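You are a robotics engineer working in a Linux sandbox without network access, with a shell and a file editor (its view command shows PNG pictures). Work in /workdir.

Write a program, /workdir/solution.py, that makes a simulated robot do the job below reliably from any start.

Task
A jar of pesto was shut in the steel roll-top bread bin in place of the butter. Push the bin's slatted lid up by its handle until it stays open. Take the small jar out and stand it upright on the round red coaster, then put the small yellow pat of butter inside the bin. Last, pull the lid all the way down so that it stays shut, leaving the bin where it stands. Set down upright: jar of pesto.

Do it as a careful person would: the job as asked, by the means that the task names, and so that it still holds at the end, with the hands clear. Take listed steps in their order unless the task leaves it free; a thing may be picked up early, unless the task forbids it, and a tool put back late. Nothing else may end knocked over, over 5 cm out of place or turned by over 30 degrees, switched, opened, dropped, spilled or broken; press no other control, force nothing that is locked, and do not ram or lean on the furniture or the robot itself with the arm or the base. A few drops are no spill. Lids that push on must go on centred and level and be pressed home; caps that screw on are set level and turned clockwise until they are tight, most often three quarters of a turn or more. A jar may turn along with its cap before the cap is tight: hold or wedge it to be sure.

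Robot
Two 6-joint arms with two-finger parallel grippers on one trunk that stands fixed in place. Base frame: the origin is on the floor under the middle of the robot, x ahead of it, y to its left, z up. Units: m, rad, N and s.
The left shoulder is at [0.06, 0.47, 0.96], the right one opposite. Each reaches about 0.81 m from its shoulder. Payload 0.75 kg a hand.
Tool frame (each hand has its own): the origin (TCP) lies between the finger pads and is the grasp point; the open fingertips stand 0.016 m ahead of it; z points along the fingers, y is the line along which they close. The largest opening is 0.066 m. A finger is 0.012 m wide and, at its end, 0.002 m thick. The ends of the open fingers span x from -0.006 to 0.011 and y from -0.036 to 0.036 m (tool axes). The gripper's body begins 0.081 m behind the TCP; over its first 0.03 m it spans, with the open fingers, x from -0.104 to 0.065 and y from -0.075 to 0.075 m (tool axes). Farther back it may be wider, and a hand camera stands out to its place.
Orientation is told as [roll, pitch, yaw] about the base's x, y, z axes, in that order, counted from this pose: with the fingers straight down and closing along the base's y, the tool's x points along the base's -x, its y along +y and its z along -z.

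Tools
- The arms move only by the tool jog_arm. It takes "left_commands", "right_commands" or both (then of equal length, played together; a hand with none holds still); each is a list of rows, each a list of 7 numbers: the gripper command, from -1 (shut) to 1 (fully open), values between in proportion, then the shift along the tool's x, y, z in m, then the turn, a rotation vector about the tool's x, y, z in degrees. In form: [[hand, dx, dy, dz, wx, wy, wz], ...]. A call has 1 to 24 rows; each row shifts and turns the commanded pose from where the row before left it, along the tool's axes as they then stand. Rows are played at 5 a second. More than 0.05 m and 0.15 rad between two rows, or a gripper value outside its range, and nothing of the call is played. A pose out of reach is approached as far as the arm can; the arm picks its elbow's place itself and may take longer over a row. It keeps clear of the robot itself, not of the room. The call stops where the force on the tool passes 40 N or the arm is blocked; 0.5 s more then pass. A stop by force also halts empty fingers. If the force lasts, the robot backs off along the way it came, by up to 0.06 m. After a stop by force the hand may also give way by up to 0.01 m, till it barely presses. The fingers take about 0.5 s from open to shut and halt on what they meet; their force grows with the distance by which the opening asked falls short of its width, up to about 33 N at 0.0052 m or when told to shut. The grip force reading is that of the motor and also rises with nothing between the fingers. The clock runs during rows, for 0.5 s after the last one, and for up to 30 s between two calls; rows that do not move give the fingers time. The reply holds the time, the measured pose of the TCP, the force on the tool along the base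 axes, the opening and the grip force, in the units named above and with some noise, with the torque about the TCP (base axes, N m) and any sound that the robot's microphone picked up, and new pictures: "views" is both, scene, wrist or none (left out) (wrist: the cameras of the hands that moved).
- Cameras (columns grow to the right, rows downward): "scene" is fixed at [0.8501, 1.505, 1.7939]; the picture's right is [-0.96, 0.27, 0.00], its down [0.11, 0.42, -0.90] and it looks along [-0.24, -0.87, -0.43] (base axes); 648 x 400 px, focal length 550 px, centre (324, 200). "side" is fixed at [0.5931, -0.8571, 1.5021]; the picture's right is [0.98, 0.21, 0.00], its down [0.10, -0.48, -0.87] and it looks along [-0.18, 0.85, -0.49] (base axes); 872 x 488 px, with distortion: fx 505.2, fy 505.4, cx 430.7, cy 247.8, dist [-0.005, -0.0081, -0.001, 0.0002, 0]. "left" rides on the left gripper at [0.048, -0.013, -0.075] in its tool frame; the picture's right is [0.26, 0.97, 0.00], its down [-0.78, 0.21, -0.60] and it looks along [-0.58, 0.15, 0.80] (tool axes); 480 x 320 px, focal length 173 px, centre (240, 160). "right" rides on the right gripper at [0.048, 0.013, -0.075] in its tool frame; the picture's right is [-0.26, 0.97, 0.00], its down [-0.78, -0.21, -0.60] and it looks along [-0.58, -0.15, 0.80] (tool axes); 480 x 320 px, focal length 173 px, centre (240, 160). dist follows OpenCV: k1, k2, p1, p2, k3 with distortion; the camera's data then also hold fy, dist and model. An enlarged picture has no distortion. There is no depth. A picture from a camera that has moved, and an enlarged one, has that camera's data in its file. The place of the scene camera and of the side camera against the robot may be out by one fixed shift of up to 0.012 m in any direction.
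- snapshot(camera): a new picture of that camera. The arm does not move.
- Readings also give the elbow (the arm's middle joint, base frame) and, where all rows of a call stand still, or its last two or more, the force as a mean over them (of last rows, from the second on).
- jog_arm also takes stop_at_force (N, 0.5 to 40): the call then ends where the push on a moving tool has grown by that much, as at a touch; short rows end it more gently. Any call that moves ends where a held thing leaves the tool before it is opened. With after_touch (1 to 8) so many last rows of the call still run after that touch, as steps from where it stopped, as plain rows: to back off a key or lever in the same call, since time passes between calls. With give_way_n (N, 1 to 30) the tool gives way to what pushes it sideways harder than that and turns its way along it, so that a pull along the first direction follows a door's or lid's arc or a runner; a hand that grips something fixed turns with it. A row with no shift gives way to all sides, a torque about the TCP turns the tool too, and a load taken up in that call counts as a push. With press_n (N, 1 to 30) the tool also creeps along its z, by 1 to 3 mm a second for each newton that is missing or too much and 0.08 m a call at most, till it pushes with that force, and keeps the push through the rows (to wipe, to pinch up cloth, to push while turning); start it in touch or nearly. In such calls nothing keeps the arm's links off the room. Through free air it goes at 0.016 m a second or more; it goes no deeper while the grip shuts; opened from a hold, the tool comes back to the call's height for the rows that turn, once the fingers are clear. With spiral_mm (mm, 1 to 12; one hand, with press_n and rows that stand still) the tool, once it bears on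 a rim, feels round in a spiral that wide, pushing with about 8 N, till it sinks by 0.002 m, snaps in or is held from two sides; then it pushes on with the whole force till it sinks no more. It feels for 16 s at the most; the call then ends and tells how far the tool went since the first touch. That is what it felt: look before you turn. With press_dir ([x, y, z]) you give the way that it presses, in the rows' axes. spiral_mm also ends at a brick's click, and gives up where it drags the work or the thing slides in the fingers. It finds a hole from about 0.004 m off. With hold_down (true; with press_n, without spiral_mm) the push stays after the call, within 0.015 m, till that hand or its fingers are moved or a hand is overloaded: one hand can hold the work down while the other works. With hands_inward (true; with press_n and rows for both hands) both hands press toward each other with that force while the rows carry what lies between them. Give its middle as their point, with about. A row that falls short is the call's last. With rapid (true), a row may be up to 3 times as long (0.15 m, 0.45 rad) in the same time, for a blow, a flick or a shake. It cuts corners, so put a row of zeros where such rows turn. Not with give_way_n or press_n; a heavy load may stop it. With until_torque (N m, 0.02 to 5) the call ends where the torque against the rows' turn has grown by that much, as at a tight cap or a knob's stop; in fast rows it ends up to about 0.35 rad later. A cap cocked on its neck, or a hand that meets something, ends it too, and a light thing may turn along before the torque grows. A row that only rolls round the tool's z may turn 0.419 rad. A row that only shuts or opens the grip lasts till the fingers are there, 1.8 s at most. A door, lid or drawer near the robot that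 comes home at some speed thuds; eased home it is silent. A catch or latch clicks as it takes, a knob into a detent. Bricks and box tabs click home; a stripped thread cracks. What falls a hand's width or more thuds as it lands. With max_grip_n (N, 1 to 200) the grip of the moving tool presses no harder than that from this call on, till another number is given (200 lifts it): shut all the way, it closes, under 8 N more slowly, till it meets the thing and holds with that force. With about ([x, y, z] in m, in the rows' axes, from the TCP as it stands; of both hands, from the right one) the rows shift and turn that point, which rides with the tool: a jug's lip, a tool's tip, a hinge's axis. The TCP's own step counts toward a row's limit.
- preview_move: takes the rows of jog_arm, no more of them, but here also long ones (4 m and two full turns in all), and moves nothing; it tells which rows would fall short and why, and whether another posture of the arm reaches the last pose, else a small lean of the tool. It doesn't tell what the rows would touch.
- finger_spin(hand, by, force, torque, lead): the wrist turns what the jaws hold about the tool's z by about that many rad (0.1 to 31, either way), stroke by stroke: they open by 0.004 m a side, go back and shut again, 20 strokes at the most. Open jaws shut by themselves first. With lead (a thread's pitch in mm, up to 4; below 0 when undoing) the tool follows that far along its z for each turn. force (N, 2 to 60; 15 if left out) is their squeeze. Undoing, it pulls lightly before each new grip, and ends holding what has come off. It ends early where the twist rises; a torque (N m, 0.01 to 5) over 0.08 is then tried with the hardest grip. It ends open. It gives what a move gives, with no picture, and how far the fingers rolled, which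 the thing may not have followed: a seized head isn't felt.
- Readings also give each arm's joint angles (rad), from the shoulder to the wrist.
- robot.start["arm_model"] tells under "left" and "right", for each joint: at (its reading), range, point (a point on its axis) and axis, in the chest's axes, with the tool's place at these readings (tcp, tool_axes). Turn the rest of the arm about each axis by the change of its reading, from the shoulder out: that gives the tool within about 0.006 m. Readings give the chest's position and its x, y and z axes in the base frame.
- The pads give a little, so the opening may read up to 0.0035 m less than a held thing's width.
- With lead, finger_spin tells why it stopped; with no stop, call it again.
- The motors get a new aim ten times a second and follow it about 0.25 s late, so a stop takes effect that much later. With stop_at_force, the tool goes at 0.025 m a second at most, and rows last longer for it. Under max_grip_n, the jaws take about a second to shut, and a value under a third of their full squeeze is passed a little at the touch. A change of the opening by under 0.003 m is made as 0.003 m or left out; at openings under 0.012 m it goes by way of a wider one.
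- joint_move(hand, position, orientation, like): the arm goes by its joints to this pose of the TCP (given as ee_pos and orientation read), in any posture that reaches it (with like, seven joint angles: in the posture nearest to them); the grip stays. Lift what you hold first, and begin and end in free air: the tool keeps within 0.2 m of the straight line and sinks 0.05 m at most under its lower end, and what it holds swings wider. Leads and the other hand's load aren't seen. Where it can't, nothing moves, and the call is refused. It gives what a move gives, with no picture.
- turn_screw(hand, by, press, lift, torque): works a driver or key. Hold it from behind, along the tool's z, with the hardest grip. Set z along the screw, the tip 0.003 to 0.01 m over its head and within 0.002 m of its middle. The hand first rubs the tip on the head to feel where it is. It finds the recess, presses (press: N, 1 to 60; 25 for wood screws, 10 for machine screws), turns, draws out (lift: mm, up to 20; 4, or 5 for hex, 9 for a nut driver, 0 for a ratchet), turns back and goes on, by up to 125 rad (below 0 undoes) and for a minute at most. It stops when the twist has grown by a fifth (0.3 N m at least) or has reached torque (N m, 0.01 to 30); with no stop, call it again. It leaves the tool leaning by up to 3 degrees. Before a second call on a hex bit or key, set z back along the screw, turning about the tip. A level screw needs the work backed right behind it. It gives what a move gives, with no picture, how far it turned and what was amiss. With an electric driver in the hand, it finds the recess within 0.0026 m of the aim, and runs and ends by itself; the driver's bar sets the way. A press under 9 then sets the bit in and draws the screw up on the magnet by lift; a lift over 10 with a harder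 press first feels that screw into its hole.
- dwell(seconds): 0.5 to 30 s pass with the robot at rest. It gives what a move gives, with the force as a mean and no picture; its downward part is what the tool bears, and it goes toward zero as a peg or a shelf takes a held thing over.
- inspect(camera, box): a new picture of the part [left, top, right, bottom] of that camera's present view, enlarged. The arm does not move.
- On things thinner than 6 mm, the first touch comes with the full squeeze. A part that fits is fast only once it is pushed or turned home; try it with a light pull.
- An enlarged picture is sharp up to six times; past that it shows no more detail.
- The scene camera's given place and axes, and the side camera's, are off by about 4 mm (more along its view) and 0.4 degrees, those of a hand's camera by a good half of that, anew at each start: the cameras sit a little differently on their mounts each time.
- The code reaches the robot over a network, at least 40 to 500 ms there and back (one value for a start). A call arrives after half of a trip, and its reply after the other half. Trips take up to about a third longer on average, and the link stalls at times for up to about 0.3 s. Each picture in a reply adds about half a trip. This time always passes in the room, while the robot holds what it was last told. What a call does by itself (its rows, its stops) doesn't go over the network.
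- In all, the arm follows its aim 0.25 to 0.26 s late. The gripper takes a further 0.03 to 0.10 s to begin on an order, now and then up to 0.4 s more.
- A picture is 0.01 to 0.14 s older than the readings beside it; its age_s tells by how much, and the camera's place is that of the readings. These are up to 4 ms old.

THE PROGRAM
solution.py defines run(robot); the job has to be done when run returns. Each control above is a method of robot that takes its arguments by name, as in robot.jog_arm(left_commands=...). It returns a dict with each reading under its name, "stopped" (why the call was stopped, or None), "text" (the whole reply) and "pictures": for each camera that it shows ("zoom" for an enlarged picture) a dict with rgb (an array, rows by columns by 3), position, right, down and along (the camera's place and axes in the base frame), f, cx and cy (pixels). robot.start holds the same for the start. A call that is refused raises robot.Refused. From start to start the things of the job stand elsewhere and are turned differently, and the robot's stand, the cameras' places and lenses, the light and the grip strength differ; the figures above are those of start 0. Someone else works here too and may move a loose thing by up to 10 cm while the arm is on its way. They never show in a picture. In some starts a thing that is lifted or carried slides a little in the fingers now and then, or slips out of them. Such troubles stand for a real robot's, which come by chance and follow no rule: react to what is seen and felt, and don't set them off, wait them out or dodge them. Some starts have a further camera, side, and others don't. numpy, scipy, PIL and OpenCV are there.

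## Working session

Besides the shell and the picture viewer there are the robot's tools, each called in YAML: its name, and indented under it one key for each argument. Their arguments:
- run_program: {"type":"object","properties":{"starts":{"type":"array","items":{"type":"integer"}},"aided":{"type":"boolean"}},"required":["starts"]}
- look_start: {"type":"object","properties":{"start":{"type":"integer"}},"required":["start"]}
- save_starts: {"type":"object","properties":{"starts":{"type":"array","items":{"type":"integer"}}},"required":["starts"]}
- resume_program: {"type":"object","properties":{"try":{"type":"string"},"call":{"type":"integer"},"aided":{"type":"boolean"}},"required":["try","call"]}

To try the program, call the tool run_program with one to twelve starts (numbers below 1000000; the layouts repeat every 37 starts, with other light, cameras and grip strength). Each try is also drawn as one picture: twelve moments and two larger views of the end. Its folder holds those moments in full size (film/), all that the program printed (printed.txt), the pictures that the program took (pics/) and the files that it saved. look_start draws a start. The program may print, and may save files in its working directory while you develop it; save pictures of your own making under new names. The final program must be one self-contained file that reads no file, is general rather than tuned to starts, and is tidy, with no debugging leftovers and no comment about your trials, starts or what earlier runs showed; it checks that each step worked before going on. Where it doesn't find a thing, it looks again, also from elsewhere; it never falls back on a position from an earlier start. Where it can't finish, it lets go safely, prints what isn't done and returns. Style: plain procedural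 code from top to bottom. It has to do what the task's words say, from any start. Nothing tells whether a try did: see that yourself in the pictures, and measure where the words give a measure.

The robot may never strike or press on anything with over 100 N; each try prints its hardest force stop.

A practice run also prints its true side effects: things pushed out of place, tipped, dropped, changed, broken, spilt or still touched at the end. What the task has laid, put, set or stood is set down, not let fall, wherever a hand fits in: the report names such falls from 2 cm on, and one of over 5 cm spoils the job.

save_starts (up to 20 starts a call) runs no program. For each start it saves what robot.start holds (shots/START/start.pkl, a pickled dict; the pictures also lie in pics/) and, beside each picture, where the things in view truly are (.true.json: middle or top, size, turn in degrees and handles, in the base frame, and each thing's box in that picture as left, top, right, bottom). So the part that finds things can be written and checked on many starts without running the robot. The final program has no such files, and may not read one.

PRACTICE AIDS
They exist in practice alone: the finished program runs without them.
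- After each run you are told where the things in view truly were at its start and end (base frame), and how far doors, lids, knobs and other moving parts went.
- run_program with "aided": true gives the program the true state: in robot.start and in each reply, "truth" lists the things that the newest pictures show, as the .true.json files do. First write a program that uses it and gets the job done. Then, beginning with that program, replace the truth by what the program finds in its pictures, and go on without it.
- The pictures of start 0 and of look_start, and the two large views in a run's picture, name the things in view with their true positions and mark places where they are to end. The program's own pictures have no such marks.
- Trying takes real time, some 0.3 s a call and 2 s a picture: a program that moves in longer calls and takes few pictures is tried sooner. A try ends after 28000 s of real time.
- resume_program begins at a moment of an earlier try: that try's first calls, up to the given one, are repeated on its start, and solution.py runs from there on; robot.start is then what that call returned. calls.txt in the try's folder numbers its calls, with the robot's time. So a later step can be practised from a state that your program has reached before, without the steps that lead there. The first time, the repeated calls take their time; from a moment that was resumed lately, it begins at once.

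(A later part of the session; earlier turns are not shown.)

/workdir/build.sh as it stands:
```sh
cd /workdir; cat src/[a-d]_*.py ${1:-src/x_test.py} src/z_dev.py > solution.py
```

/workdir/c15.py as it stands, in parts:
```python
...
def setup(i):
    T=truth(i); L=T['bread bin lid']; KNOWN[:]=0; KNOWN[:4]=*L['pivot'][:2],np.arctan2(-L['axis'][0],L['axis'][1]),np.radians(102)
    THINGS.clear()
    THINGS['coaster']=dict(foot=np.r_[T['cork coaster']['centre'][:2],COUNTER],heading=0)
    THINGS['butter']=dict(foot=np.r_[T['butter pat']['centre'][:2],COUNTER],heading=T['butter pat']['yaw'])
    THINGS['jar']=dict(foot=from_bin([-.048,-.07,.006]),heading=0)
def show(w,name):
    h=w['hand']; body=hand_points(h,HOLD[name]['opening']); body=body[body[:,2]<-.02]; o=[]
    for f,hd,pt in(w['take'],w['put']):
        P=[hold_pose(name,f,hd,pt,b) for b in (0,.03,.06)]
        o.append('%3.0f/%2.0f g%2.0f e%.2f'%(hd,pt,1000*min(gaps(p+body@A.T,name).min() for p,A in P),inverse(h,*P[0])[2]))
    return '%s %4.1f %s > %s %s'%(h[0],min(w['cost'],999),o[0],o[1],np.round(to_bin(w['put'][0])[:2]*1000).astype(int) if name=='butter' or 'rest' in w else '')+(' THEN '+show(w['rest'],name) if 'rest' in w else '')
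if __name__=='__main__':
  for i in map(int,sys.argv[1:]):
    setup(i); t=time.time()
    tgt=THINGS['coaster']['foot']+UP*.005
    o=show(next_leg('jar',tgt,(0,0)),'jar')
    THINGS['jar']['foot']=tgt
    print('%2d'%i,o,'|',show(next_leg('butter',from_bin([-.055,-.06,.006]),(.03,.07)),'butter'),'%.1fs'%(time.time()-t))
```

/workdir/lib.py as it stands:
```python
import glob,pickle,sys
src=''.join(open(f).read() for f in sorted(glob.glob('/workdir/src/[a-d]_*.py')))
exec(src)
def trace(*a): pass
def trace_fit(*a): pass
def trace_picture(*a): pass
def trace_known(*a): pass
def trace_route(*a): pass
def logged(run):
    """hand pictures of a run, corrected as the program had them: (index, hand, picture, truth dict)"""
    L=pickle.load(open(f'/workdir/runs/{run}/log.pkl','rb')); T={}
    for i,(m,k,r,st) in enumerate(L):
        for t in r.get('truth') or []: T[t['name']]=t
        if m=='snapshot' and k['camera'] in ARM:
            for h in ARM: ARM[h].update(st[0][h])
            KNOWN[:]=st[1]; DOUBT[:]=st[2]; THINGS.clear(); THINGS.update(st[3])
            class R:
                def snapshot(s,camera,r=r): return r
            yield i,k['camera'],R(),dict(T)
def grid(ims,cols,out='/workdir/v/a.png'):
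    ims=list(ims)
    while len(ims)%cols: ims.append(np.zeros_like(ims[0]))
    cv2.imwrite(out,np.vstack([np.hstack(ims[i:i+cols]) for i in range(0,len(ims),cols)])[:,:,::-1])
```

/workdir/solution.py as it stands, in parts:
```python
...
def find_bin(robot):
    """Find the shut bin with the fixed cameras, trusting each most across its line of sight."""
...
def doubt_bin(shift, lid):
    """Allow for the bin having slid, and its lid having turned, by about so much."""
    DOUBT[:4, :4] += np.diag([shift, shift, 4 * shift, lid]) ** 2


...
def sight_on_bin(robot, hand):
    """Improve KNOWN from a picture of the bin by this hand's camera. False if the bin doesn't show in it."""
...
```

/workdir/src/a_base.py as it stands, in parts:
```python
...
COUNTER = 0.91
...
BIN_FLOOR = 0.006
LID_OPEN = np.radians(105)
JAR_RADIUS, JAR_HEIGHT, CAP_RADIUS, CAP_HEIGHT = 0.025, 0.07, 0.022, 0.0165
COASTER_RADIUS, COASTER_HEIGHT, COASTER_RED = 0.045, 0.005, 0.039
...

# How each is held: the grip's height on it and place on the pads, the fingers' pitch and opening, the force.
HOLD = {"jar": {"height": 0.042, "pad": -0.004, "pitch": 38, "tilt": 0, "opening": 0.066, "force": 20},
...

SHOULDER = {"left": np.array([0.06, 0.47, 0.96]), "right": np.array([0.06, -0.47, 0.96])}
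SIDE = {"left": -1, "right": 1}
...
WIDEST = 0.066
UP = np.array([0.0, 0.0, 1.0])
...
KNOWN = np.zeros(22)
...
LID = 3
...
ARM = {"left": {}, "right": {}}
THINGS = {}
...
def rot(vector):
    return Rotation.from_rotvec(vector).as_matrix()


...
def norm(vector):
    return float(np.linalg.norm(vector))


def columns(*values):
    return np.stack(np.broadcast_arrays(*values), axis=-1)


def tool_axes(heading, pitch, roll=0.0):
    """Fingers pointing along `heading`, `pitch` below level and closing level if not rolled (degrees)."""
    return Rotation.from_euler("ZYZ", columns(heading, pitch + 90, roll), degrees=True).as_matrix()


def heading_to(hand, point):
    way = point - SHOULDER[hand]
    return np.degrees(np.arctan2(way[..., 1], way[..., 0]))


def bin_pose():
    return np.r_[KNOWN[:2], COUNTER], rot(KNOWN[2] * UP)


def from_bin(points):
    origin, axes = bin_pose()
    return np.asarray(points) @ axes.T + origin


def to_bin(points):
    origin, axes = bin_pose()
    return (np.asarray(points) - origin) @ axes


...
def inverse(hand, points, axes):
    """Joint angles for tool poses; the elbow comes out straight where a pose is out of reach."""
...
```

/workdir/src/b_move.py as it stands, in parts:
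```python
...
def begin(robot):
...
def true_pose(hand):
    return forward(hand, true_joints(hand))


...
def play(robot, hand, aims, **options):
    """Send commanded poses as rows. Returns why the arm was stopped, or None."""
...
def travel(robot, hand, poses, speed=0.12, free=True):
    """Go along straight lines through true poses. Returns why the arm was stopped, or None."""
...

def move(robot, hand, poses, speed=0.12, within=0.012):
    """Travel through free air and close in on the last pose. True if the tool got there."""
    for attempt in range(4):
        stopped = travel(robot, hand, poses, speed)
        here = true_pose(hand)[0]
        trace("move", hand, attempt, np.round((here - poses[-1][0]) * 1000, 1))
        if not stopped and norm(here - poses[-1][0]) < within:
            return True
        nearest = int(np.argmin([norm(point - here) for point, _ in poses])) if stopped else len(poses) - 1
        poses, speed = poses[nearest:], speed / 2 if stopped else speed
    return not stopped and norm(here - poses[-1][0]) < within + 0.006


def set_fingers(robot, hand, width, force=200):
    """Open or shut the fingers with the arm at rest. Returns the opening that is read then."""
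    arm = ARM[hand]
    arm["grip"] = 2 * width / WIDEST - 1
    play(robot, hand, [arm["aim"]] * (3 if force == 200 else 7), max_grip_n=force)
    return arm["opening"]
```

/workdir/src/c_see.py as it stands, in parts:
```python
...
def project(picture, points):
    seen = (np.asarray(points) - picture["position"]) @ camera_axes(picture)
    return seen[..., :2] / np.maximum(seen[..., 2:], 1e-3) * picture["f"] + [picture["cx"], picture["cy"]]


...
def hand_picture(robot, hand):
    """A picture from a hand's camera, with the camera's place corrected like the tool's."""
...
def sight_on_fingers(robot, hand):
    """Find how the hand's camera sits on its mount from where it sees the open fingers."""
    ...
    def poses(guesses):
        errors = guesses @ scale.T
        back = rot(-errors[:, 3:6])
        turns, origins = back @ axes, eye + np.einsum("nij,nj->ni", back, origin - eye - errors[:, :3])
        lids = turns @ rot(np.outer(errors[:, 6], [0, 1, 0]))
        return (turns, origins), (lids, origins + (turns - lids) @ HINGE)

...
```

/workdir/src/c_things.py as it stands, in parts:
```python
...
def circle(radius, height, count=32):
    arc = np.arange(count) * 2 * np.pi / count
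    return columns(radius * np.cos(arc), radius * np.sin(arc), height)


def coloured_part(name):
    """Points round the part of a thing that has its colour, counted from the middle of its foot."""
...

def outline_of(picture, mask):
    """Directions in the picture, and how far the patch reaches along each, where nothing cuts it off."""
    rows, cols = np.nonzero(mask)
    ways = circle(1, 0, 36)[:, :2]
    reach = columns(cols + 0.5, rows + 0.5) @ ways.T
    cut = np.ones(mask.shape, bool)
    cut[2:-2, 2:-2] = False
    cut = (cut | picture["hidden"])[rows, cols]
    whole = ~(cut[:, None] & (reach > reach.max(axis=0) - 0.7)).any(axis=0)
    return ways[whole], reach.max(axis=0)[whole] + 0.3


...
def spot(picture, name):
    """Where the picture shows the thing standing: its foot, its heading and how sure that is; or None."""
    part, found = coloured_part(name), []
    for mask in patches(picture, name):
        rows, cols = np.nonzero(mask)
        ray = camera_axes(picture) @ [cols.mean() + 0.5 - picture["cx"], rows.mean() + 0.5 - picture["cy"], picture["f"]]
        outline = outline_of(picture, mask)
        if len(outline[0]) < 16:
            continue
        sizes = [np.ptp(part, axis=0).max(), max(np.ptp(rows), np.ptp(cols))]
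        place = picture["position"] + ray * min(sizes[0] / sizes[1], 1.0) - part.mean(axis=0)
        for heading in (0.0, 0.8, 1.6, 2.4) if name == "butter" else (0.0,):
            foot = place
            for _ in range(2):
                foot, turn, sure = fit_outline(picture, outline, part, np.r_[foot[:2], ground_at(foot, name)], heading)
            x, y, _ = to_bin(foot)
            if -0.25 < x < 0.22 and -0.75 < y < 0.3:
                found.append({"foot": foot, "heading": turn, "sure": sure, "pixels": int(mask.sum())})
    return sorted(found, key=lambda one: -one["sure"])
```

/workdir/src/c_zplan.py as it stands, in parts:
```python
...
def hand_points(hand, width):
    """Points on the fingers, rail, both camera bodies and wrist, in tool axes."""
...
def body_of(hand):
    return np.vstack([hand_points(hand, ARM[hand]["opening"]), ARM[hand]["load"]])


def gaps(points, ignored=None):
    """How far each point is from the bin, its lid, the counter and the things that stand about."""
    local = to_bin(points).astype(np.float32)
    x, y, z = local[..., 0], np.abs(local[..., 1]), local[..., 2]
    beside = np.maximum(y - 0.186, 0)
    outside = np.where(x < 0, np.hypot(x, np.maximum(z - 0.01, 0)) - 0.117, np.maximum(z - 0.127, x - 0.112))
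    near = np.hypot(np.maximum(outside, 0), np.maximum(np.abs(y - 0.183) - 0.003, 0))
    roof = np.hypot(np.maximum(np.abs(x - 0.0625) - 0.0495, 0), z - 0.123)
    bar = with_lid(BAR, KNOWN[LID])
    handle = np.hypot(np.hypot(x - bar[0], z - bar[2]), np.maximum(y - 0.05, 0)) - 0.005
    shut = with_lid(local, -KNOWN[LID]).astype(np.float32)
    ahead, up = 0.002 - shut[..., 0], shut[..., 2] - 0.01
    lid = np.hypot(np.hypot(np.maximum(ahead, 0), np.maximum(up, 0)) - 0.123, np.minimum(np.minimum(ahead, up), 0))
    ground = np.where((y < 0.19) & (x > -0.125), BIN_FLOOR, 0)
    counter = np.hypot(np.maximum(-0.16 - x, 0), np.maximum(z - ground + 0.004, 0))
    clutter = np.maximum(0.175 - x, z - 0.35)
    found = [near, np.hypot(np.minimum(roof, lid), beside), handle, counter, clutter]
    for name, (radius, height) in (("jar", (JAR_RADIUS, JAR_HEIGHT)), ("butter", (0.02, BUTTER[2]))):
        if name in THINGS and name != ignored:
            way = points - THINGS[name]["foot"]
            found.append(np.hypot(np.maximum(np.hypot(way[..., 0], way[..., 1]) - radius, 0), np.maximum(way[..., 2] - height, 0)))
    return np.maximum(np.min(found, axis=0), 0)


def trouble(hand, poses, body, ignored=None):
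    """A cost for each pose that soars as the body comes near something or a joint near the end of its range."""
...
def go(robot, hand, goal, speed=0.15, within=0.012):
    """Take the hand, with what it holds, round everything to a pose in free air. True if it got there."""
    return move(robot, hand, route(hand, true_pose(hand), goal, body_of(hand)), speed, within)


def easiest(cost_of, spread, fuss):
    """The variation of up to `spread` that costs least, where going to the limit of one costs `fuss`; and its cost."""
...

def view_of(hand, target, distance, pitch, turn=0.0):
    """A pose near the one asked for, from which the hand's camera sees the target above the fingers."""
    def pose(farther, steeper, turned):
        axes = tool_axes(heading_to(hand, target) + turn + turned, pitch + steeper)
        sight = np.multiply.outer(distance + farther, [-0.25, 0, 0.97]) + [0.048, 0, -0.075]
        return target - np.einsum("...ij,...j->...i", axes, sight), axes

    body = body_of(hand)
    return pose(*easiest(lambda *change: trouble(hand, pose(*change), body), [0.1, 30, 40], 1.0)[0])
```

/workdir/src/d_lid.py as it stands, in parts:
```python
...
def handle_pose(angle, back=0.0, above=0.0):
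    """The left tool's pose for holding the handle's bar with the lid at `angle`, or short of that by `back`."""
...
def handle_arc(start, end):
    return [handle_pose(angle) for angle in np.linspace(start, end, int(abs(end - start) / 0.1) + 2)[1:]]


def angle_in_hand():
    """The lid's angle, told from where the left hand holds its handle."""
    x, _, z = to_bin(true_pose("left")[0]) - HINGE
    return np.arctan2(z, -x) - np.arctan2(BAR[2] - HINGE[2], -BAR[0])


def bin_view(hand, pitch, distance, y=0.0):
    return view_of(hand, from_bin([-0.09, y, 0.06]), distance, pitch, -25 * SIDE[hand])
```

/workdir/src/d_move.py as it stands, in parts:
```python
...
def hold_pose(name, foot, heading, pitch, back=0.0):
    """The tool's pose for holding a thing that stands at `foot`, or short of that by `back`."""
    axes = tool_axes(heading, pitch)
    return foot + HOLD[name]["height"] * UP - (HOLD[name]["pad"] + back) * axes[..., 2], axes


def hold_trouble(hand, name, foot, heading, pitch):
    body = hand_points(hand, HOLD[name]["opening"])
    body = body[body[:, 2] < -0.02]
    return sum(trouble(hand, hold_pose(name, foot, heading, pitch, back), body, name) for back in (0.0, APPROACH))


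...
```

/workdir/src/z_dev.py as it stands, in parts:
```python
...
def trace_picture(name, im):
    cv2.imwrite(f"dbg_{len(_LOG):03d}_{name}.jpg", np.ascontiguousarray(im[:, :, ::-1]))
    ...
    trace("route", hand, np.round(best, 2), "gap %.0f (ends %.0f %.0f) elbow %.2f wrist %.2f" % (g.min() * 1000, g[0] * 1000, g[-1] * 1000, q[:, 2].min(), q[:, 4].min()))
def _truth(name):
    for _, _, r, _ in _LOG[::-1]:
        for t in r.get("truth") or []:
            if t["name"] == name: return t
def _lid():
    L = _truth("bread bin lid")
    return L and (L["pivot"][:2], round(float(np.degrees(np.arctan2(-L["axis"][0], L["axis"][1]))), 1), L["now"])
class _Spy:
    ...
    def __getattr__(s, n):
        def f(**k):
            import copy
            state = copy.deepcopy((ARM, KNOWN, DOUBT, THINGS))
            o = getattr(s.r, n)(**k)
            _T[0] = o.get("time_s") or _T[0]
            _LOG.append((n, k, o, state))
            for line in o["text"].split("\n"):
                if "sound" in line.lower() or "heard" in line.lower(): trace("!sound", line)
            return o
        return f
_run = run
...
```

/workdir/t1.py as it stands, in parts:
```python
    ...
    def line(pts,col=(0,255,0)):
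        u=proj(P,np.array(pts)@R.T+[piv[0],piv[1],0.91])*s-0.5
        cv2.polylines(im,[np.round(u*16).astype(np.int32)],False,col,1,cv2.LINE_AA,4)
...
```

```bash
cd /workdir && python3 - <<'E'
p='src/c_zplan.py'; s=open(p).read()
s=s.replace('''    ground = np.where((y < 0.19) & (x > -0.125), BIN_FLOOR, 0)
    counter = np.hypot(np.maximum(-0.16 - x, 0), np.maximum(z - ground + 0.004, 0))
''','''    ground = np.where((y < 0.19) & (x > -0.125), BIN_FLOOR, 0)
    edge = min(from_bin([[-0.135, -0.186, 0], [-0.135, 0.186, 0]])[:, 0])
    counter = np.hypot(np.maximum(edge - points[..., 0], 0), np.maximum(z - ground + 0.004, 0))
''')
i=s.index("def view_of")
s=s[:i]+'''def view_of(hand, target, distance, pitch, turn=0.0):
    """A pose near the one asked for, from which the hand's camera sees the target past the fingers and their load."""
    loaded, body = len(ARM[hand]["load"]) > 0, body_of(hand)

    def pose(sight, farther, steeper, turned):
        axes = tool_axes(heading_to(hand, target) + turn + turned, pitch + steeper)
        seen = np.multiply.outer(distance + farther, sight) + [0.048, 0, -0.075]
        return target - np.einsum("...ij,...j->...i", axes, seen), axes

    found = []
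    for sight in ([-0.16, -0.52, 0.84], [-0.16, 0.52, 0.84]) if loaded else ([-0.25, 0, 0.97],):
        spread = [0.05, 15, 60] if loaded else [0.1, 30, 40]
        best, cost = easiest(lambda *change: trouble(hand, pose(sight, *change), body), spread, 1.0)
        found.append((cost + norm(pose(sight, *best)[0] - true_pose(hand)[0]), pose(sight, *best)))
    return min(found, key=lambda one: one[0])[1]


def bring_out(robot, hand):
    """Make room for this hand by sending the other one home."""
    for other, arm in ARM.items():
        if other != hand and norm(arm["read"][0] - arm["home"][0]) > 0.08:
            go(robot, other, arm["home"], within=0.03)


'''
open(p,'w').write(s)

p='src/b_move.py'; s=open(p).read()
s=s.replace('''        trace("move", hand, attempt, np.round((here - poses[-1][0]) * 1000, 1))
''','''        trace("move", hand, attempt, np.round((here - poses[-1][0]) * 1000, 1))
        if has_lost(hand):
            return False
''')
s=s.replace('''def move(robot''','''def has_lost(hand):
    return len(ARM[hand]["load"]) > 0 and ARM[hand]["opening"] < 0.01


def move(robot''')
open(p,'w').write(s)

p='src/c_things.py'; s=open(p).read()
s=s.replace('''                found.append({"foot": foot, "heading": turn, "sure": sure, "pixels": int(mask.sum())})
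    return sorted(found, key=lambda one: -one["sure"])

''','''                found.append({"foot": foot, "heading": turn, "sure": sure, "range": norm(foot - picture["position"])})
    trace_spot(picture, name, found)
    return max((one for one in found if one["sure"] > 0.45), key=lambda one: one["sure"], default=None)


def shape_of(name):
    """Points round a whole thing, counted from the middle of its foot."""
    if name == "jar":
        return np.vstack([circle(JAR_RADIUS, z, 10) for z in np.linspace(0, JAR_HEIGHT, 4)])
    return coloured_part(name)


def hide(picture, points):
    mask = np.zeros(picture["hidden"].shape, np.uint8)
    cv2.fillConvexPoly(mask, cv2.convexHull(project(picture, points).astype(np.int32)), 1)
    picture["hidden"] = picture["hidden"] | (cv2.dilate(mask, np.ones((9, 9), np.uint8)) > 0)


def look(robot, hand, wanted):
    """Note the things in this hand's picture, keeping earlier, closer sightings that agree. True if all wanted ones show."""
    picture, seen = hand_picture(robot, hand), set()
    if len(ARM[hand]["load"]):
        point, axes = true_pose(hand)
        hide(picture, ARM[hand]["load"] @ axes.T + point)
    for name in ("jar", "butter", "coaster"):
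        new, old = spot(picture, name), THINGS.get(name)
        if new is None or new["range"] > 0.5 or len(ARM[hand]["load"]) and name != "coaster":
            continue
        seen.add(name)
        if name in wanted or old is None or new["range"] < old["range"] or norm(new["foot"] - old["foot"]) > 0.1 * new["range"]:
            THINGS[name] = new
        if name == "jar":
            hide(picture, shape_of(name) + new["foot"])
    trace_look(hand, picture, seen)
    return seen >= set(wanted)

''')
s=s.replace("def outline_of(picture, mask):","def outline_of(picture, mask, margin):").replace("[whole] + 0.3","[whole] + margin").replace("outline_of(picture, mask)\n",'outline_of(picture, mask, {"jar": 0.0, "coaster": 0.3, "butter": 0.7}[name])\n')
open(p,'w').write(s)

p='src/d_move.py'; s=open(p).read()
i=s.index("def hold_trouble")
s=s[:i]+'''def hold_trouble(hand, name, opening, foot, heading, pitch):
    body = hand_points(hand, opening)
    body = body[body[:, 2] < -0.02]
    return sum(trouble(hand, hold_pose(name, foot, heading, pitch, back), body, name) for back in (0.0, APPROACH))


def plan_leg(hand, name, thing, target, room=(0, 0)):
    """The easiest way for one hand to take a thing to within `room` of the target: its poses' terms and a cost."""
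    hold = HOLD[name]

    def plan(steeper, first, last, tilt, x, y):
        foot = target + columns(x * room[0], y * room[1], 0) @ bin_pose()[1].T
        return ((thing["foot"], heading_to(hand, thing["foot"]) + first, hold["pitch"] + steeper),
                (foot, heading_to(hand, target) + last, hold["pitch"] + steeper + tilt * hold["tilt"]))

    def cost_of(*change):
        take, put = plan(*change)
        skew = (take[1] - thing["heading"] + 45) % 90 - 45 if name == "butter" else 0
        return hold_trouble(hand, name, hold["wide"], *take) + hold_trouble(hand, name, hold["loose"], *put) + (skew / 18) ** 2

    best, cost = easiest(cost_of, [16, 65, 65, 1, 1, 1], 0.5)
    take, put = plan(*best)
    return {"hand": hand, "take": take, "put": put, "cost": cost}


def direct_leg(name, thing, target, room=(0, 0)):
    return min((plan_leg(hand, name, thing, target, room) for hand in ARM), key=lambda leg: leg["cost"])


def next_leg(name, thing, target, room):
    """The first leg of the easiest way to the target: straight there, or by a stop where it is gripped anew."""
    legs = [dict(direct_leg(name, thing, target, room), last=True)]
    if legs[0]["cost"] > 1.5:
        stops = [from_bin([HOLD[name]["radius"] - 0.112, y, BIN_FLOOR]) for y in (-0.08, -0.1, -0.12, -0.135)]
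        stops += [np.r_[KNOWN[0] - 0.075, from_bin([-0.075, y, 0])[1], COUNTER] for y in (-0.24, -0.27, -0.3, -0.4)]
        for foot in stops:
            if all(norm((foot - other["foot"])[:2]) > (0.02 if key == name else 0.075) for key, other in THINGS.items()):
                leg = direct_leg(name, thing, foot)
                rest = direct_leg(name, {"foot": foot, "heading": leg["put"][1]}, target, room)
                legs.append(dict(leg, cost=leg["cost"] + rest["cost"] + 0.7, last=False))
    return min(legs, key=lambda leg: leg["cost"])


def find(robot, hand, names):
    """Look for things where they were last seen, then all over the bin and the counter. True once they have shown."""
    for name in names:
        views = [(THINGS[name]["foot"], 0.25, 55, 0), (THINGS[name]["foot"], 0.33, 65, -20)] if name in THINGS else []
        sweep = [(from_bin([0.0, y, 0.0]), 0.33, 60, turn) for turn in (0, -25) for y in (-0.3, -0.45, -0.6, -0.08, 0.08)]
        if name == "jar":
            sweep.insert(0, (from_bin([-0.05, -0.05, 0.0]), 0.27, 50, -20))
        for target, distance, pitch, turn in views + sweep:
            if heading_to(hand, target) * SIDE[hand] > 55 + 5 * (hand == "right"):
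                hand = "left" if hand == "right" else "right"
            bring_out(robot, hand)
            set_fingers(robot, hand, WIDEST)
            go(robot, hand, view_of(hand, target + 0.03 * UP, distance, pitch, turn * SIDE[hand]), within=0.03)
            seen = look(robot, hand, [name])
            if seen:
                break
        else:
            THINGS.pop(name, None)
            return False
    return True


def pick_up(robot, name, leg):
    """Go near, look again, grip the thing and lift it. True if it is in the hand then."""
    hand, (foot, heading, pitch), hold = leg["hand"], leg["take"], HOLD[name]
    arm = ARM[hand]
    bring_out(robot, hand)
    set_fingers(robot, hand, hold["wide"])
    if not go(robot, hand, hold_pose(name, foot, heading, pitch, APPROACH), within=0.006):
        return False
    if not look(robot, hand, [name]) or norm(THINGS[name]["foot"] - foot) > 0.025:
        return False
    foot = THINGS[name]["foot"]
    move(robot, hand, [hold_pose(name, foot, heading, pitch, 0.045)], 0.05, 0.003)
    move(robot, hand, [hold_pose(name, foot, heading, pitch)], 0.04, 0.004)
    trace_grip("before", hand, name, foot)
    if abs(set_fingers(robot, hand, 0.0, hold["force"]) - hold["width"]) > 0.012:
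        let_go(robot, hand, hold["wide"])
        return False
    trace_grip("gripped", hand, name, foot)
    point, axes = hold_pose(name, foot, heading, pitch)
    arm["load"] = (shape_of(name) @ rot(np.radians(heading) * UP).T + foot - point) @ axes
    move(robot, hand, [hold_pose(name, foot + HOVER * UP, heading, pitch)], 0.04, 0.008)
    if has_lost(hand):
        let_go(robot, hand, hold["wide"])
        return False
    del THINGS[name]
    return True


def let_go(robot, hand, width):
    """Open the fingers and draw them straight back."""
    ARM[hand]["load"] = np.zeros((0, 3))
    set_fingers(robot, hand, width)
    point, axes = true_pose(hand)
    move(robot, hand, [(point - APPROACH * axes[:, 2] + 0.004 * UP, axes)], 0.05)


def put_down(robot, hand, name, foot, heading, pitch):
    """Take the held thing over the spot, lower it till it bears on it and let go. False if it didn't get there."""
    if not go(robot, hand, hold_pose(name, foot + HOVER * UP, heading, pitch), 0.1, 0.004):
        return False
    travel(robot, hand, [hold_pose(name, foot - 0.004 * UP, heading, pitch)], 0.025, free=False)
    trace_grip("down", hand, name, foot)
    THINGS[name] = {"foot": foot, "heading": heading, "range": 1.0}
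    let_go(robot, hand, HOLD[name]["loose"])
    return True


def goal_of(name):
    """Where a thing is to stand, and how much room there is round that spot."""
    if name == "jar":
        return THINGS["coaster"]["foot"] + COASTER_HEIGHT * UP, (0.004, 0.004)
    return from_bin([-0.05, -0.06, BIN_FLOOR]), (0.03, 0.07)


def is_in_place(name):
    if name == "jar":
        return norm((THINGS["jar"]["foot"] - THINGS["coaster"]["foot"])[:2]) < 0.015
    x, y, _ = to_bin(THINGS["butter"]["foot"])
    return -0.087 < x < 0.1 and abs(y) < 0.18


def carry(robot, name, leg):
    """Pick a thing up and put it down as planned; over the coaster, only after seeing where that lies now."""
    hand, (foot, heading, pitch) = leg["hand"], leg["put"]
    trace("!leg", name, hand, "%.1f" % leg["cost"], np.round(leg["take"][1:]), np.round(leg["put"][1:]), np.round(to_bin(foot)[:2], 3))
    if not pick_up(robot, name, leg):
        trace("!no pick")
        return
    if name == "jar" and leg["last"]:
        before = THINGS["coaster"]["foot"]
        go(robot, hand, view_of(hand, before, 0.21, pitch), 0.1, 0.02)
        if not has_lost(hand) and look(robot, hand, ["coaster"]):
            foot = foot + THINGS["coaster"]["foot"] - before
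    if has_lost(hand) or not put_down(robot, hand, name, foot, heading, pitch) and (has_lost(hand) or not put_down(robot, hand, name, *leg["take"])):
        trace("!lost")
        THINGS[name] = {"foot": np.r_[true_pose(hand)[0][:2], COUNTER], "heading": 0, "range": 1.0}
        let_go(robot, hand, WIDEST)


def clear_butter(robot):
    """Move the butter aside if the jar, once on the coaster, would keep the hand from it."""
    jar, THINGS["jar"] = THINGS["jar"], {"foot": goal_of("jar")[0]}
    aside = {"foot": np.r_[KNOWN[0] - 0.03, THINGS["coaster"]["foot"][1] - 0.18, COUNTER], "heading": 0.0}
    now, then = (direct_leg("butter", thing, aside["foot"])["cost"] for thing in (THINGS["butter"], aside))
    THINGS["jar"] = jar
    trace("clear", now, then)
    if now > then + 2:
        carry(robot, "butter", direct_leg("butter", THINGS["butter"], aside["foot"]))


def bring(robot, name, hand):
    """Carry a thing to its place, leg by leg, until a look shows it there. False if that doesn't come about."""
    for attempt in range(8):
        if not find(robot, hand, [name]):
            return False
        if name == "jar" and norm(THINGS["jar"]["foot"] - THINGS["coaster"]["foot"]) < 0.11:
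            if not look(robot, hand, ["jar", "coaster"]) and not find(robot, "right", ["coaster"]):
                return False
        if is_in_place(name):
            return True
        leg = next_leg(name, THINGS[name], *goal_of(name))
        if leg["cost"] > 8:
            return False
        hand = leg["hand"]
        carry(robot, name, leg)
    return False


'''
open(p,'w').write(s)
p='src/a_base.py'; s=open(p).read()
i=s.index("# How each is held"); j=s.index("SHOULDER = {")
s=s[:i]+'''# How each is held: the grip's height on it and place on the pads, the fingers' pitch and how much that may change
# on the way, their opening before, during and after, their force, and the radius of the thing's footprint.
HOLD = {"jar": dict(height=0.042, pad=-0.004, pitch=38, tilt=0, wide=0.066, width=0.048, loose=0.066, force=20, radius=0.025),
        "butter": dict(height=0.0105, pad=0.008, pitch=52, tilt=22, wide=0.056, width=0.026, loose=0.042, force=4, radius=0.016)}
APPROACH, HOVER = 0.06, 0.022

'''+s[j:]
open(p,'w').write(s)
p='lib.py'; s=open(p).read()
s=s.replace("def trace_route(*a): pass","def trace_route(*a): pass\ndef trace_spot(*a): pass\ndef trace_look(*a): pass\ndef trace_grip(*a): pass")
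open(p,'w').write(s)
p='c15.py'; s=open(p).read()
i=s.index("def show")
s=s[:i]+'''def show(w,name):
    h=w['hand']; o=[]
    for (f,hd,pt),op in zip((w['take'],w['put']),('wide','loose')):
        body=hand_points(h,HOLD[name][op]); body=body[body[:,2]<-.02]
        P=[hold_pose(name,f,hd,pt,b) for b in (0,.03,.06)]
        o.append('%3.0f/%2.0f g%2.0f e%.2f'%(hd,pt,1000*min(gaps(p+body@A.T,name).min() for p,A in P),inverse(h,*P[0])[2]))
    return '%s %.1f %s > %s %s'%(h[0],min(w['cost'],999),o[0],o[1],np.round(to_bin(w['put'][0])[:2]*1000).astype(int) if name=='butter' or not w['last'] else '')
def carry(robot,name,leg):
    out.append(show(leg,name)); THINGS[name]=dict(foot=leg['put'][0],heading=leg['put'][1])
if __name__=='__main__':
  for i in map(int,sys.argv[1:]):
    setup(i); t=time.time(); out=[]
    clear_butter(None)
    for n in('jar','butter'):
        out.append('|')
        for k in range(3):
            if is_in_place(n): break
            carry(None,n,next_leg(n,THINGS[n],*goal_of(n)))
    print('%2d'%i,*out,'%.1fs'%(time.time()-t))
'''
open(p,'w').write(s)
E
(python3 c15.py 0 1 2 3 5 8 9 11 14 17 > /tmp/a.txt &  python3 c15.py 19 20 21 23 27 29 31 32 36 >/tmp/b.txt; wait; cat /tmp/a.txt /tmp/b.txt)
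```

```text
 0 | r 0.5  16/27 g15 e0.91 >  -6/27 g23 e1.17  | r 0.5  23/49 g25 e1.23 >  11/41 g20 e0.94 [-70 -89] 1.1s
 1 | l 1.1  -8/25 g21 e1.62 > -20/25 g13 e0.81  | r 1.6  32/47 g24 e1.44 >  29/32 g14 e0.84 [ -96 -100] l 0.1 -61/52 g27 e1.48 > -23/51 g22 e1.46 [-56 -74] 3.9s
 2 | l 1.1 -14/39 g32 e1.31 > -16/39 g43 e1.44 [-87 -80] r 0.3  25/29 g21 e0.93 >   2/29 g25 e1.28  | r 1.0  66/51 g26 e1.56 >  18/38 g15 e0.86 [ -75 -102] 4.3s
 3 | l 2.1   4/23 g17 e1.50 > -39/23 g17 e0.73  | r 1.7 -14/47 g24 e1.03 >  30/32 g14 e0.85 [ -96 -100] l 0.1 -60/55 g30 e1.43 > -33/54 g20 e1.43 [-61 -76] 7.9s
 5 | l 1.1 -14/39 g32 e1.31 > -16/39 g43 e1.44 [-87 -80] r 0.3  25/28 g20 e0.94 >   8/28 g42 e1.78  | r 1.1  13/54 g28 e1.52 >  15/36 g15 e0.83 [ -69 -104] 4.0s
 8 | l 1.3 -15/41 g32 e1.44 > -17/41 g44 e1.57 [-87 -80] r 0.5  18/29 g17 e0.88 >  63/29 g26 e1.22  | r 1.2  46/52 g27 e1.96 >  16/39 g17 e0.96 [ -96 -100] l 0.1 -74/52 g27 e1.44 > -38/53 g21 e1.47 [-60 -62] 9.8s
 9 | r 0.8  21/26 g11 e0.84 >  68/26 g22 e1.69  | r 0.9  -2/50 g26 e2.03 >  14/40 g17 e0.90 [-71 -96] 1.0s
11 | l 1.1 -10/26 g23 e1.79 >  -3/26 g12 e0.86  | r 1.3  51/51 g26 e2.05 >  27/38 g17 e0.91 [ -96 -100] l 0.1 -63/53 g28 e1.66 > -39/56 g20 e1.63 [-63 -70] 3.7s
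14 | r 0.8  19/26 g12 e0.84 >  -3/26 g22 e1.55  | r 0.6  35/48 g25 e1.52 >  12/41 g18 e0.93 [ -71 -102] 1.0s
19 | l 1.3 -10/28 g25 e1.78 > -24/28 g15 e0.87 [ -75 -300] r 0.1  14/42 g44 e1.64 >  56/42 g47 e1.45  | r 1.3   4/48 g25 e1.61 >  25/36 g16 e0.94 [ -96 -100] l 0.1 -64/53 g28 e1.65 > -47/54 g20 e1.67 [-60 -60] 10.4s
20 | r 0.2  12/36 g22 e1.25 >  48/36 g37 e1.95  | r 0.4  66/52 g17 e1.03 >  24/50 g22 e1.15 [-54 -52] 1.1s
21 | r 0.1  11/38 g23 e1.22 >  46/38 g40 e1.44  | r 0.2  17/57 g31 e1.84 >  24/53 g23 e1.12 [-62 -54] 1.1s
23 | l 1.3 -11/27 g24 e1.79 > -13/27 g16 e0.91 [ -75 -270] r 0.1  70/39 g38 e1.58 >  59/39 g43 e1.33  | r 1.3 -10/48 g25 e1.82 >  25/35 g16 e0.96 [ -96 -100] l 0.1 -64/53 g28 e1.65 > -25/54 g20 e1.66 [-60 -63] 9.7s
27 | r 0.8  23/26 g11 e0.83 >  11/26 g21 e1.83  | r 0.6  37/51 g27 e1.74 >  17/39 g18 e0.97 [ -73 -100] 1.1s
29 | l 0.1  -4/36 g39 e1.81 > -22/36 g21 e1.06  | r 2.5  74/46 g23 e1.78 >  33/28 g11 e0.79 [ -96 -100] l 0.1 -57/55 g29 e1.78 > -16/52 g20 e1.77 [-56 -68] 3.7s
31 | r 0.1  10/40 g26 e1.17 >  44/40 g31 e1.23  | r 0.2  63/51 g27 e1.49 >  32/52 g24 e1.15 [-62 -46] 1.1s
32 | l 1.0  -6/28 g26 e1.89 >   7/28 g11 e0.89  | r 2.5  53/45 g23 e1.71 >  33/28 g11 e0.79 [ -96 -100] l 0.1 -57/55 g29 e1.78 > -46/54 g20 e1.76 [-60 -71] 4.1sTraceback (most recent call last):
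  File "/workdir/c15.py", line 22, in <module>
    clear_butter(None)
    ~~~~~~~~~~~~^^^^^^
  File "<string>", line 970, in clear_butter
  File "<string>", line 948, in carry
  File "<string>", line 887, in pick_up
  File "<string>", line 778, in bring_out
KeyError: 'read'
Traceback (most recent call last):
  File "/workdir/c15.py", line 22, in <module>
    clear_butter(None)
    ~~~~~~~~~~~~^^^^^^
  File "<string>", line 970, in clear_butter
  File "<string>", line 948, in carry
  File "<string>", line 887, in pick_up
  File "<string>", line 778, in bring_out
KeyError: 'read'
```

```bash
cd /workdir && python3 - <<'E'
p='src/d_lid.py'; s=open(p).read()
i=s.index("def bin_view")
s=s[:i]+'''def see_bin(robot, hand):
    """Look at the bin, from elsewhere too if need be, and learn how its lid stands. False if no view shows it."""
    bring_out(robot, hand)
    expected = KNOWN[LID]
    for pitch, distance, turn in ((57, 0.26, 25), (45, 0.3, 10), (65, 0.33, 35)):
        KNOWN[LID] = expected
        set_fingers(robot, hand, WIDEST)
        go(robot, hand, view_of(hand, from_bin([-0.09, -0.02 * SIDE[hand], 0.06]), distance, pitch, -turn * SIDE[hand]), within=0.03)
        for KNOWN[LID] in (expected, 0.0 if expected > 0.8 else LID_OPEN):
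            if sight_on_bin(robot, hand):
                return True
        doubt_bin(0.01, 0.1)
    KNOWN[LID] = expected
    return False


def holds_handle():
    return 0.002 < ARM["left"]["opening"] < 0.013


def swing_lid(robot, goal):
    """Take the handle with the left hand, lead it along its arc to `goal` and let go."""
    above = 0.002 * KNOWN[LID] / LID_OPEN
    set_fingers(robot, "left", 0.034 if KNOWN[LID] < 0.8 else 0.026)
    if not go(robot, "left", handle_pose(KNOWN[LID], APPROACH, above), within=0.005):
        return
    if KNOWN[LID] < 0.1:
        sight_on_bin(robot, "left")
    move(robot, "left", [handle_pose(KNOWN[LID], 0.0, above)], 0.05, 0.003)
    set_fingers(robot, "left", 0.0, 5)
    angle = KNOWN[LID]
    for stop, speed in ((goal + 0.2 * np.sign(angle - goal), 0.07), (goal, 0.015)):
        for attempt in range(3):
            if not holds_handle():
                break
            stopped = travel(robot, "left", handle_arc(angle, stop), speed, free=False)
            angle = angle_in_hand() if stopped else stop
            if not stopped:
                break
    KNOWN[LID] = np.clip(angle_in_hand(), 0, LID_OPEN + 0.03)
    trace("!lid %.1f" % np.degrees(angle_in_hand()), ARM["left"]["opening"], _lid())
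    doubt_bin(0.002, 0.02)
    set_fingers(robot, "left", 0.03 if KNOWN[LID] < 0.8 else 0.02)
    move(robot, "left", [handle_pose(KNOWN[LID], APPROACH, 0.003 * KNOWN[LID] / LID_OPEN)], 0.05)


def set_lid(robot, goal, slack):
    """Swing the lid until a look shows it staying within `slack` of the goal. False if that doesn't come about."""
    for attempt in range(4):
        if not see_bin(robot, "left"):
            return False
        if abs(KNOWN[LID] - goal) < slack:
            return True
        if attempt < 3:
            swing_lid(robot, goal or -0.07)
    return False


'''
open(p,'w').write(s)

p='src/a_base.py'; s=open(p).read()
s=s.replace("LID_OPEN = np.radians(105)","LID_OPEN = np.radians(103)")
open(p,'w').write(s)

p='src/b_move.py'; s=open(p).read()
s=s.replace('''    arm["grip"] = 2 * width / WIDEST - 1
    play(robot, hand, [arm["aim"]] * (3 if force == 200 else 7), max_grip_n=force)
''','''    if arm["grip"] != 2 * width / WIDEST - 1:
        arm["grip"] = 2 * width / WIDEST - 1
        play(robot, hand, [arm["aim"]] * (3 if force == 200 else 7), max_grip_n=force)
''')
open(p,'w').write(s)

p='src/d_move.py'; s=open(p).read()
i=s.index("def find("); j=s.index("def pick_up")
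s=s[:i]+'''def find(robot, hand, name):
    """Look for a thing where it was last seen, then all over the counter and the bin. True once it has shown."""
    views = [(hand, THINGS[name]["foot"], *how) for how in ((0.24, 55, 0), (0.32, 65, -20))] if name in THINGS else []
    places = (-0.06, -0.3, -0.45, -0.6, 0.08) if name == "jar" else (-0.3, -0.45, -0.6, -0.06, 0.08)
    views += [("right", from_bin([-0.03, y, 0.0]), 0.32, 55, turn) for turn in (-10, -35) for y in places]
    for hand, target, distance, pitch, turn in views:
        bring_out(robot, hand)
        set_fingers(robot, hand, WIDEST)
        go(robot, hand, view_of(hand, target + 0.02 * UP, distance, pitch, turn * SIDE[hand]), within=0.03)
        if look(robot, hand, name):
            return True
    THINGS.pop(name, None)
    return False


'''+s[j:]
s=s.replace("look(robot, hand, [name])","look(robot, hand, name)").replace('look(robot, hand, ["coaster"])','look(robot, hand, "coaster")')
i=s.index("def bring(")
s=s[:i]+'''def bring(robot, name):
    """Carry a thing to its place, leg by leg, until a look shows it there. False if that doesn't come about."""
    hand = "right"
    for attempt in range(8):
        if not find(robot, hand, name):
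            return False
        if name == "jar" and norm(THINGS["jar"]["foot"] - THINGS["coaster"]["foot"]) < 0.04:
            if not look(robot, hand, "coaster") and not find(robot, hand, "coaster"):
                return False
        if is_in_place(name):
            return True
        if name == "jar":
            clear_butter(robot)
        leg = next_leg(name, THINGS[name], *goal_of(name))
        if leg["cost"] > 8:
            return False
        hand = leg["hand"]
        carry(robot, name, leg)
    return False


'''
open(p,'w').write(s)
p='src/c_things.py'; s=open(p).read()
s=s.replace("True if all wanted ones show.","True if the wanted one shows.").replace("if name in wanted or old","if name == wanted or old").replace("return seen >= set(wanted)","return wanted in seen")
s=s.replace('''        if new is None or new["range"] > 0.5 or len(ARM[hand]["load"]) and name != "coaster":
''','''        if new is None or new["range"] > 0.5:
''').replace('''    for name in ("jar", "butter", "coaster"):
''','''    for name in ("coaster",) if len(ARM[hand]["load"]) else ("jar", "butter", "coaster"):
''')
open(p,'w').write(s)

p='src/z_dev.py'; s=open(p).read()
s=s.replace("def _truth(name):",'''_NAMES = {"jar": "jar of pesto", "coaster": "cork coaster", "butter": "butter pat"}
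_SP = []
def _err(name, foot):
    t, L = _truth(_NAMES[name]), _truth("bread bin lid")
    if not t or not L: return ""
    return np.round(1000 * (to_bin(foot)[:2] - ((np.array(t["centre"]) - L["pivot"]) @ rot(UP * np.arctan2(-L["axis"][0], L["axis"][1])))[:2])).astype(int)
def trace_spot(picture, name, found):
    if found:
        b = max(found, key=lambda one: one["sure"])
        if b["sure"] > 0: _SP.append((name, b))
def trace_look(hand, picture, seen):
    im = cv2.resize(picture["rgb"], None, fx=2, fy=2, interpolation=cv2.INTER_CUBIC)
    cs, _ = cv2.findContours(cv2.resize(picture["hidden"].astype(np.uint8), None, fx=2, fy=2), cv2.RETR_LIST, cv2.CHAIN_APPROX_NONE)
    cv2.drawContours(im, cs, -1, (0, 80, 255), 1)
    out = []
    for name, b in _SP:
        u = project(picture, coloured_part(name) @ rot(UP * np.radians(b["heading"])).T + b["foot"]) * 2
        cv2.polylines(im, [cv2.convexHull(u.astype(np.int32))], True, (0, 255, 0) if name in seen else (255, 0, 255), 1)
        out += [name, "%.2f d%.2f" % (b["sure"], b["range"]), np.round(to_bin(b["foot"])[:2], 3), _err(name, b["foot"]), "|"]
    _SP.clear()
    trace("look", len(_LOG), hand, *out)
    trace_picture("look", im)
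def trace_grip(what, hand, name, foot):
    trace("grip", what, hand, name, "opening", ARM[hand]["opening"], "tcp-foot", np.round((true_pose(hand)[0] - foot) * 1000, 1))
def _truth(name):''')
s=s.replace('''            for line in o["text"].split("\\n"):
                if "sound" in line.lower() or "heard" in line.lower(): trace("!sound", line)
''','''            for line in o["text"].split("\\n"):
                if "sound" in line.lower() or "heard" in line.lower(): trace("!sound", line)
''')
open(p,'w').write(s)
E
cat > src/x_run.py <<'E'
# ---------------------------------------------------------------- the job

def do_job(robot):
    """Do the steps in their order. Returns what isn't done, or None."""
    for hand in ARM:
        sight_on_fingers(robot, hand)
    if not any(find_bin(robot) for attempt in range(3)) or not see_bin(robot, "right"):
        return "The bread bin wasn't found; nothing is done."
    if not set_lid(robot, LID_OPEN, np.radians(7)):
        return "The lid doesn't stay open; the jar and the butter aren't moved."
    see_bin(robot, "right")
    for name in ("coaster", "butter"):
        if name not in THINGS and not find(robot, "right", name):
            return f"The {name} wasn't found; the jar and the butter aren't moved and the lid is open."
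    if not bring(robot, "jar"):
        return "The jar isn't on the coaster, the butter isn't in the bin and the lid is open."
    if not bring(robot, "butter"):
        return "The butter isn't in the bin and the lid is open."
    if not bring(robot, "jar"):
        return "The jar is no longer on the coaster and the lid is open."
    if not set_lid(robot, 0.0, np.radians(2)):
        return "The lid isn't shut."
    return None


def run(robot):
    begin(robot)
    undone = do_job(robot)
    for hand, arm in ARM.items():
        go(robot, hand, arm["home"], within=0.03)
    print(undone or "Done: the jar stands on the coaster, the butter is in the bin and the lid is shut.")
E
sed -i 's/x_test/x_run/' build.sh && sh build.sh && python3 -c "import solution" && wc -l solution.py
```

```text
1149 solution.py
```

run_program:
  starts: [13,4]
  aided: true

```text
start 13: the program ran to its end; ended at 289 s after 102 calls; force stops 0; side effects: none; picture: runs/011_start13/film.png
truly, at the start (base frame, m): bread bin lid middle [0.466, 0.012, 0.992], turned to -0.0 degrees (shut 0.0, open 105.0); jar of pesto middle [0.508, -0.055, 0.951], turned -86.0 degrees; cork coaster middle [0.49, -0.251, 0.912], turned -57.0 degrees; butter pat middle [0.641, -0.345, 0.917], turned 59.0 degrees
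truly, at the end (base frame, m): bread bin lid middle [0.466, 0.012, 0.992], turned to -0.0 degrees (shut 0.0, open 105.0); jar of pesto middle [0.495, -0.254, 0.95], turned -37.0 degrees; cork coaster middle [0.49, -0.251, 0.912], turned -57.0 degrees; butter pat middle [0.482, -0.042, 0.923], turned 33.0 degrees
truly, parts that move: bread bin lid turns from 0 (shut) to 105 (open) degrees: -0 at the start, -0 to 102.4 on the way, -0 at the end; baking top drawer slides from 0 (shut) to 377 (open) mm: 0 at the start, 0 to 0 on the way, 0 at the end; spring scale pan slides from -2 (shut) to 22 (open) mm: -0 at the start, -0 to -0 on the way, -0 at the end; nut cracker lever turns from 0 (shut) to 80 (open) degrees: -0 at the start, -0 to -0 on the way, -0 at the end; nut cracker ram slides from 0 (shut) to 35 (open) mm: -0 at the start, -0 to -0 on the way, -0 at the end; salad spinner crank turns from 0 (shut) to 360 (open) degrees: -0 at the start, -0 to -0 on the way, -0 at the end; salad spinner lid turns from 0 (shut) to 100 (open) degrees: -0 at the start, -0 to -0 on the way, -0 at the end; salad spinner basket turns from 0 (shut) to 360 (open) degrees: 0 at the start, 0 to 0 on the way, 0 at the end
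[47] !lid 102.2 0.0058 ([0.551, 0.017], 4.6, 101.9)
[78] !leg jar right 0.1 [14. 38.] [55. 38.] [-0.081 -0.262]
[84] !no pick
[89] !leg jar left 1.8 [-40.  26.] [-26.  26.] [-0.087 -0.08 ]
[136] !leg jar right 0.1 [19. 38.] [55. 38.] [-0.081 -0.262]
[187] !leg butter right 0.2 [57. 52.] [33. 53.] [-0.066 -0.049]
[266] !lid -1.1 0.005 ([0.55, 0.018], 4.0, -0.0)
Done: the jar stands on the coaster, the butter is in the bin and the lid is shut.
[288] !end

start 4: the program ran to its end; ended at 197 s after 81 calls; force stops 0; side effects: none; picture: runs/011_start4/film.png
truly, at the start (base frame, m): bread bin lid middle [0.473, 0.05, 0.992], turned to -0.0 degrees (shut 0.0, open 105.0); cork coaster middle [0.643, -0.206, 0.912], turned -75.0 degrees; butter pat middle [0.545, -0.289, 0.917], turned -65.0 degrees
truly, at the end (base frame, m): bread bin lid middle [0.478, 0.049, 0.992], turned to -0.0 degrees (shut 0.0, open 105.0); jar of pesto middle [0.643, -0.208, 0.95], turned -50.0 degrees; cork coaster middle [0.643, -0.206, 0.912], turned -75.0 degrees; butter pat middle [0.497, -0.01, 0.923], turned -71.0 degrees
truly, parts that move: bread bin lid turns from 0 (shut) to 105 (open) degrees: -0 at the start, -0 to 103 on the way, -0 at the end; spring scale needle turns from 0 (shut) to 320 (open) degrees: -0 at the start, -0 to -0 on the way, -0 at the end; nut cracker lever turns from 0 (shut) to 80 (open) degrees: -0 at the start, -0 to -0 on the way, -0 at the end; spring scale pan slides from -2 (shut) to 22 (open) mm: -0 at the start, -0 to -0 on the way, -0 at the end; baking top drawer slides from 0 (shut) to 377 (open) mm: 0 at the start, 0 to 0 on the way, 0 at the end; nut cracker ram slides from 0 (shut) to 35 (open) mm: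 -0 at the start, -0 to -0 on the way, -0 at the end; baking second drawer slides from 0 (shut) to 377 (open) mm: 0 at the start, 0 to 0 on the way, 0 at the end; salad spinner lid turns from 0 (shut) to 100 (open) degrees: -0 at the start, -0 to -0 on the way, -0 at the end
[44] !lid 101.8 0.0053 ([0.558, 0.048], 0.6, 101.7)
[73] !leg jar right 0.1 [10. 38.] [49. 38.] [ 0.082 -0.255]
[109] !leg butter right 0.2 [27. 60.] [18. 52.] [-0.063 -0.06 ]
[178] !lid -1.4 0.0049 ([0.56, 0.049], 0.6, -0.0)
Done: the jar stands on the coaster, the butter is in the bin and the lid is shut.
[196] !end
```

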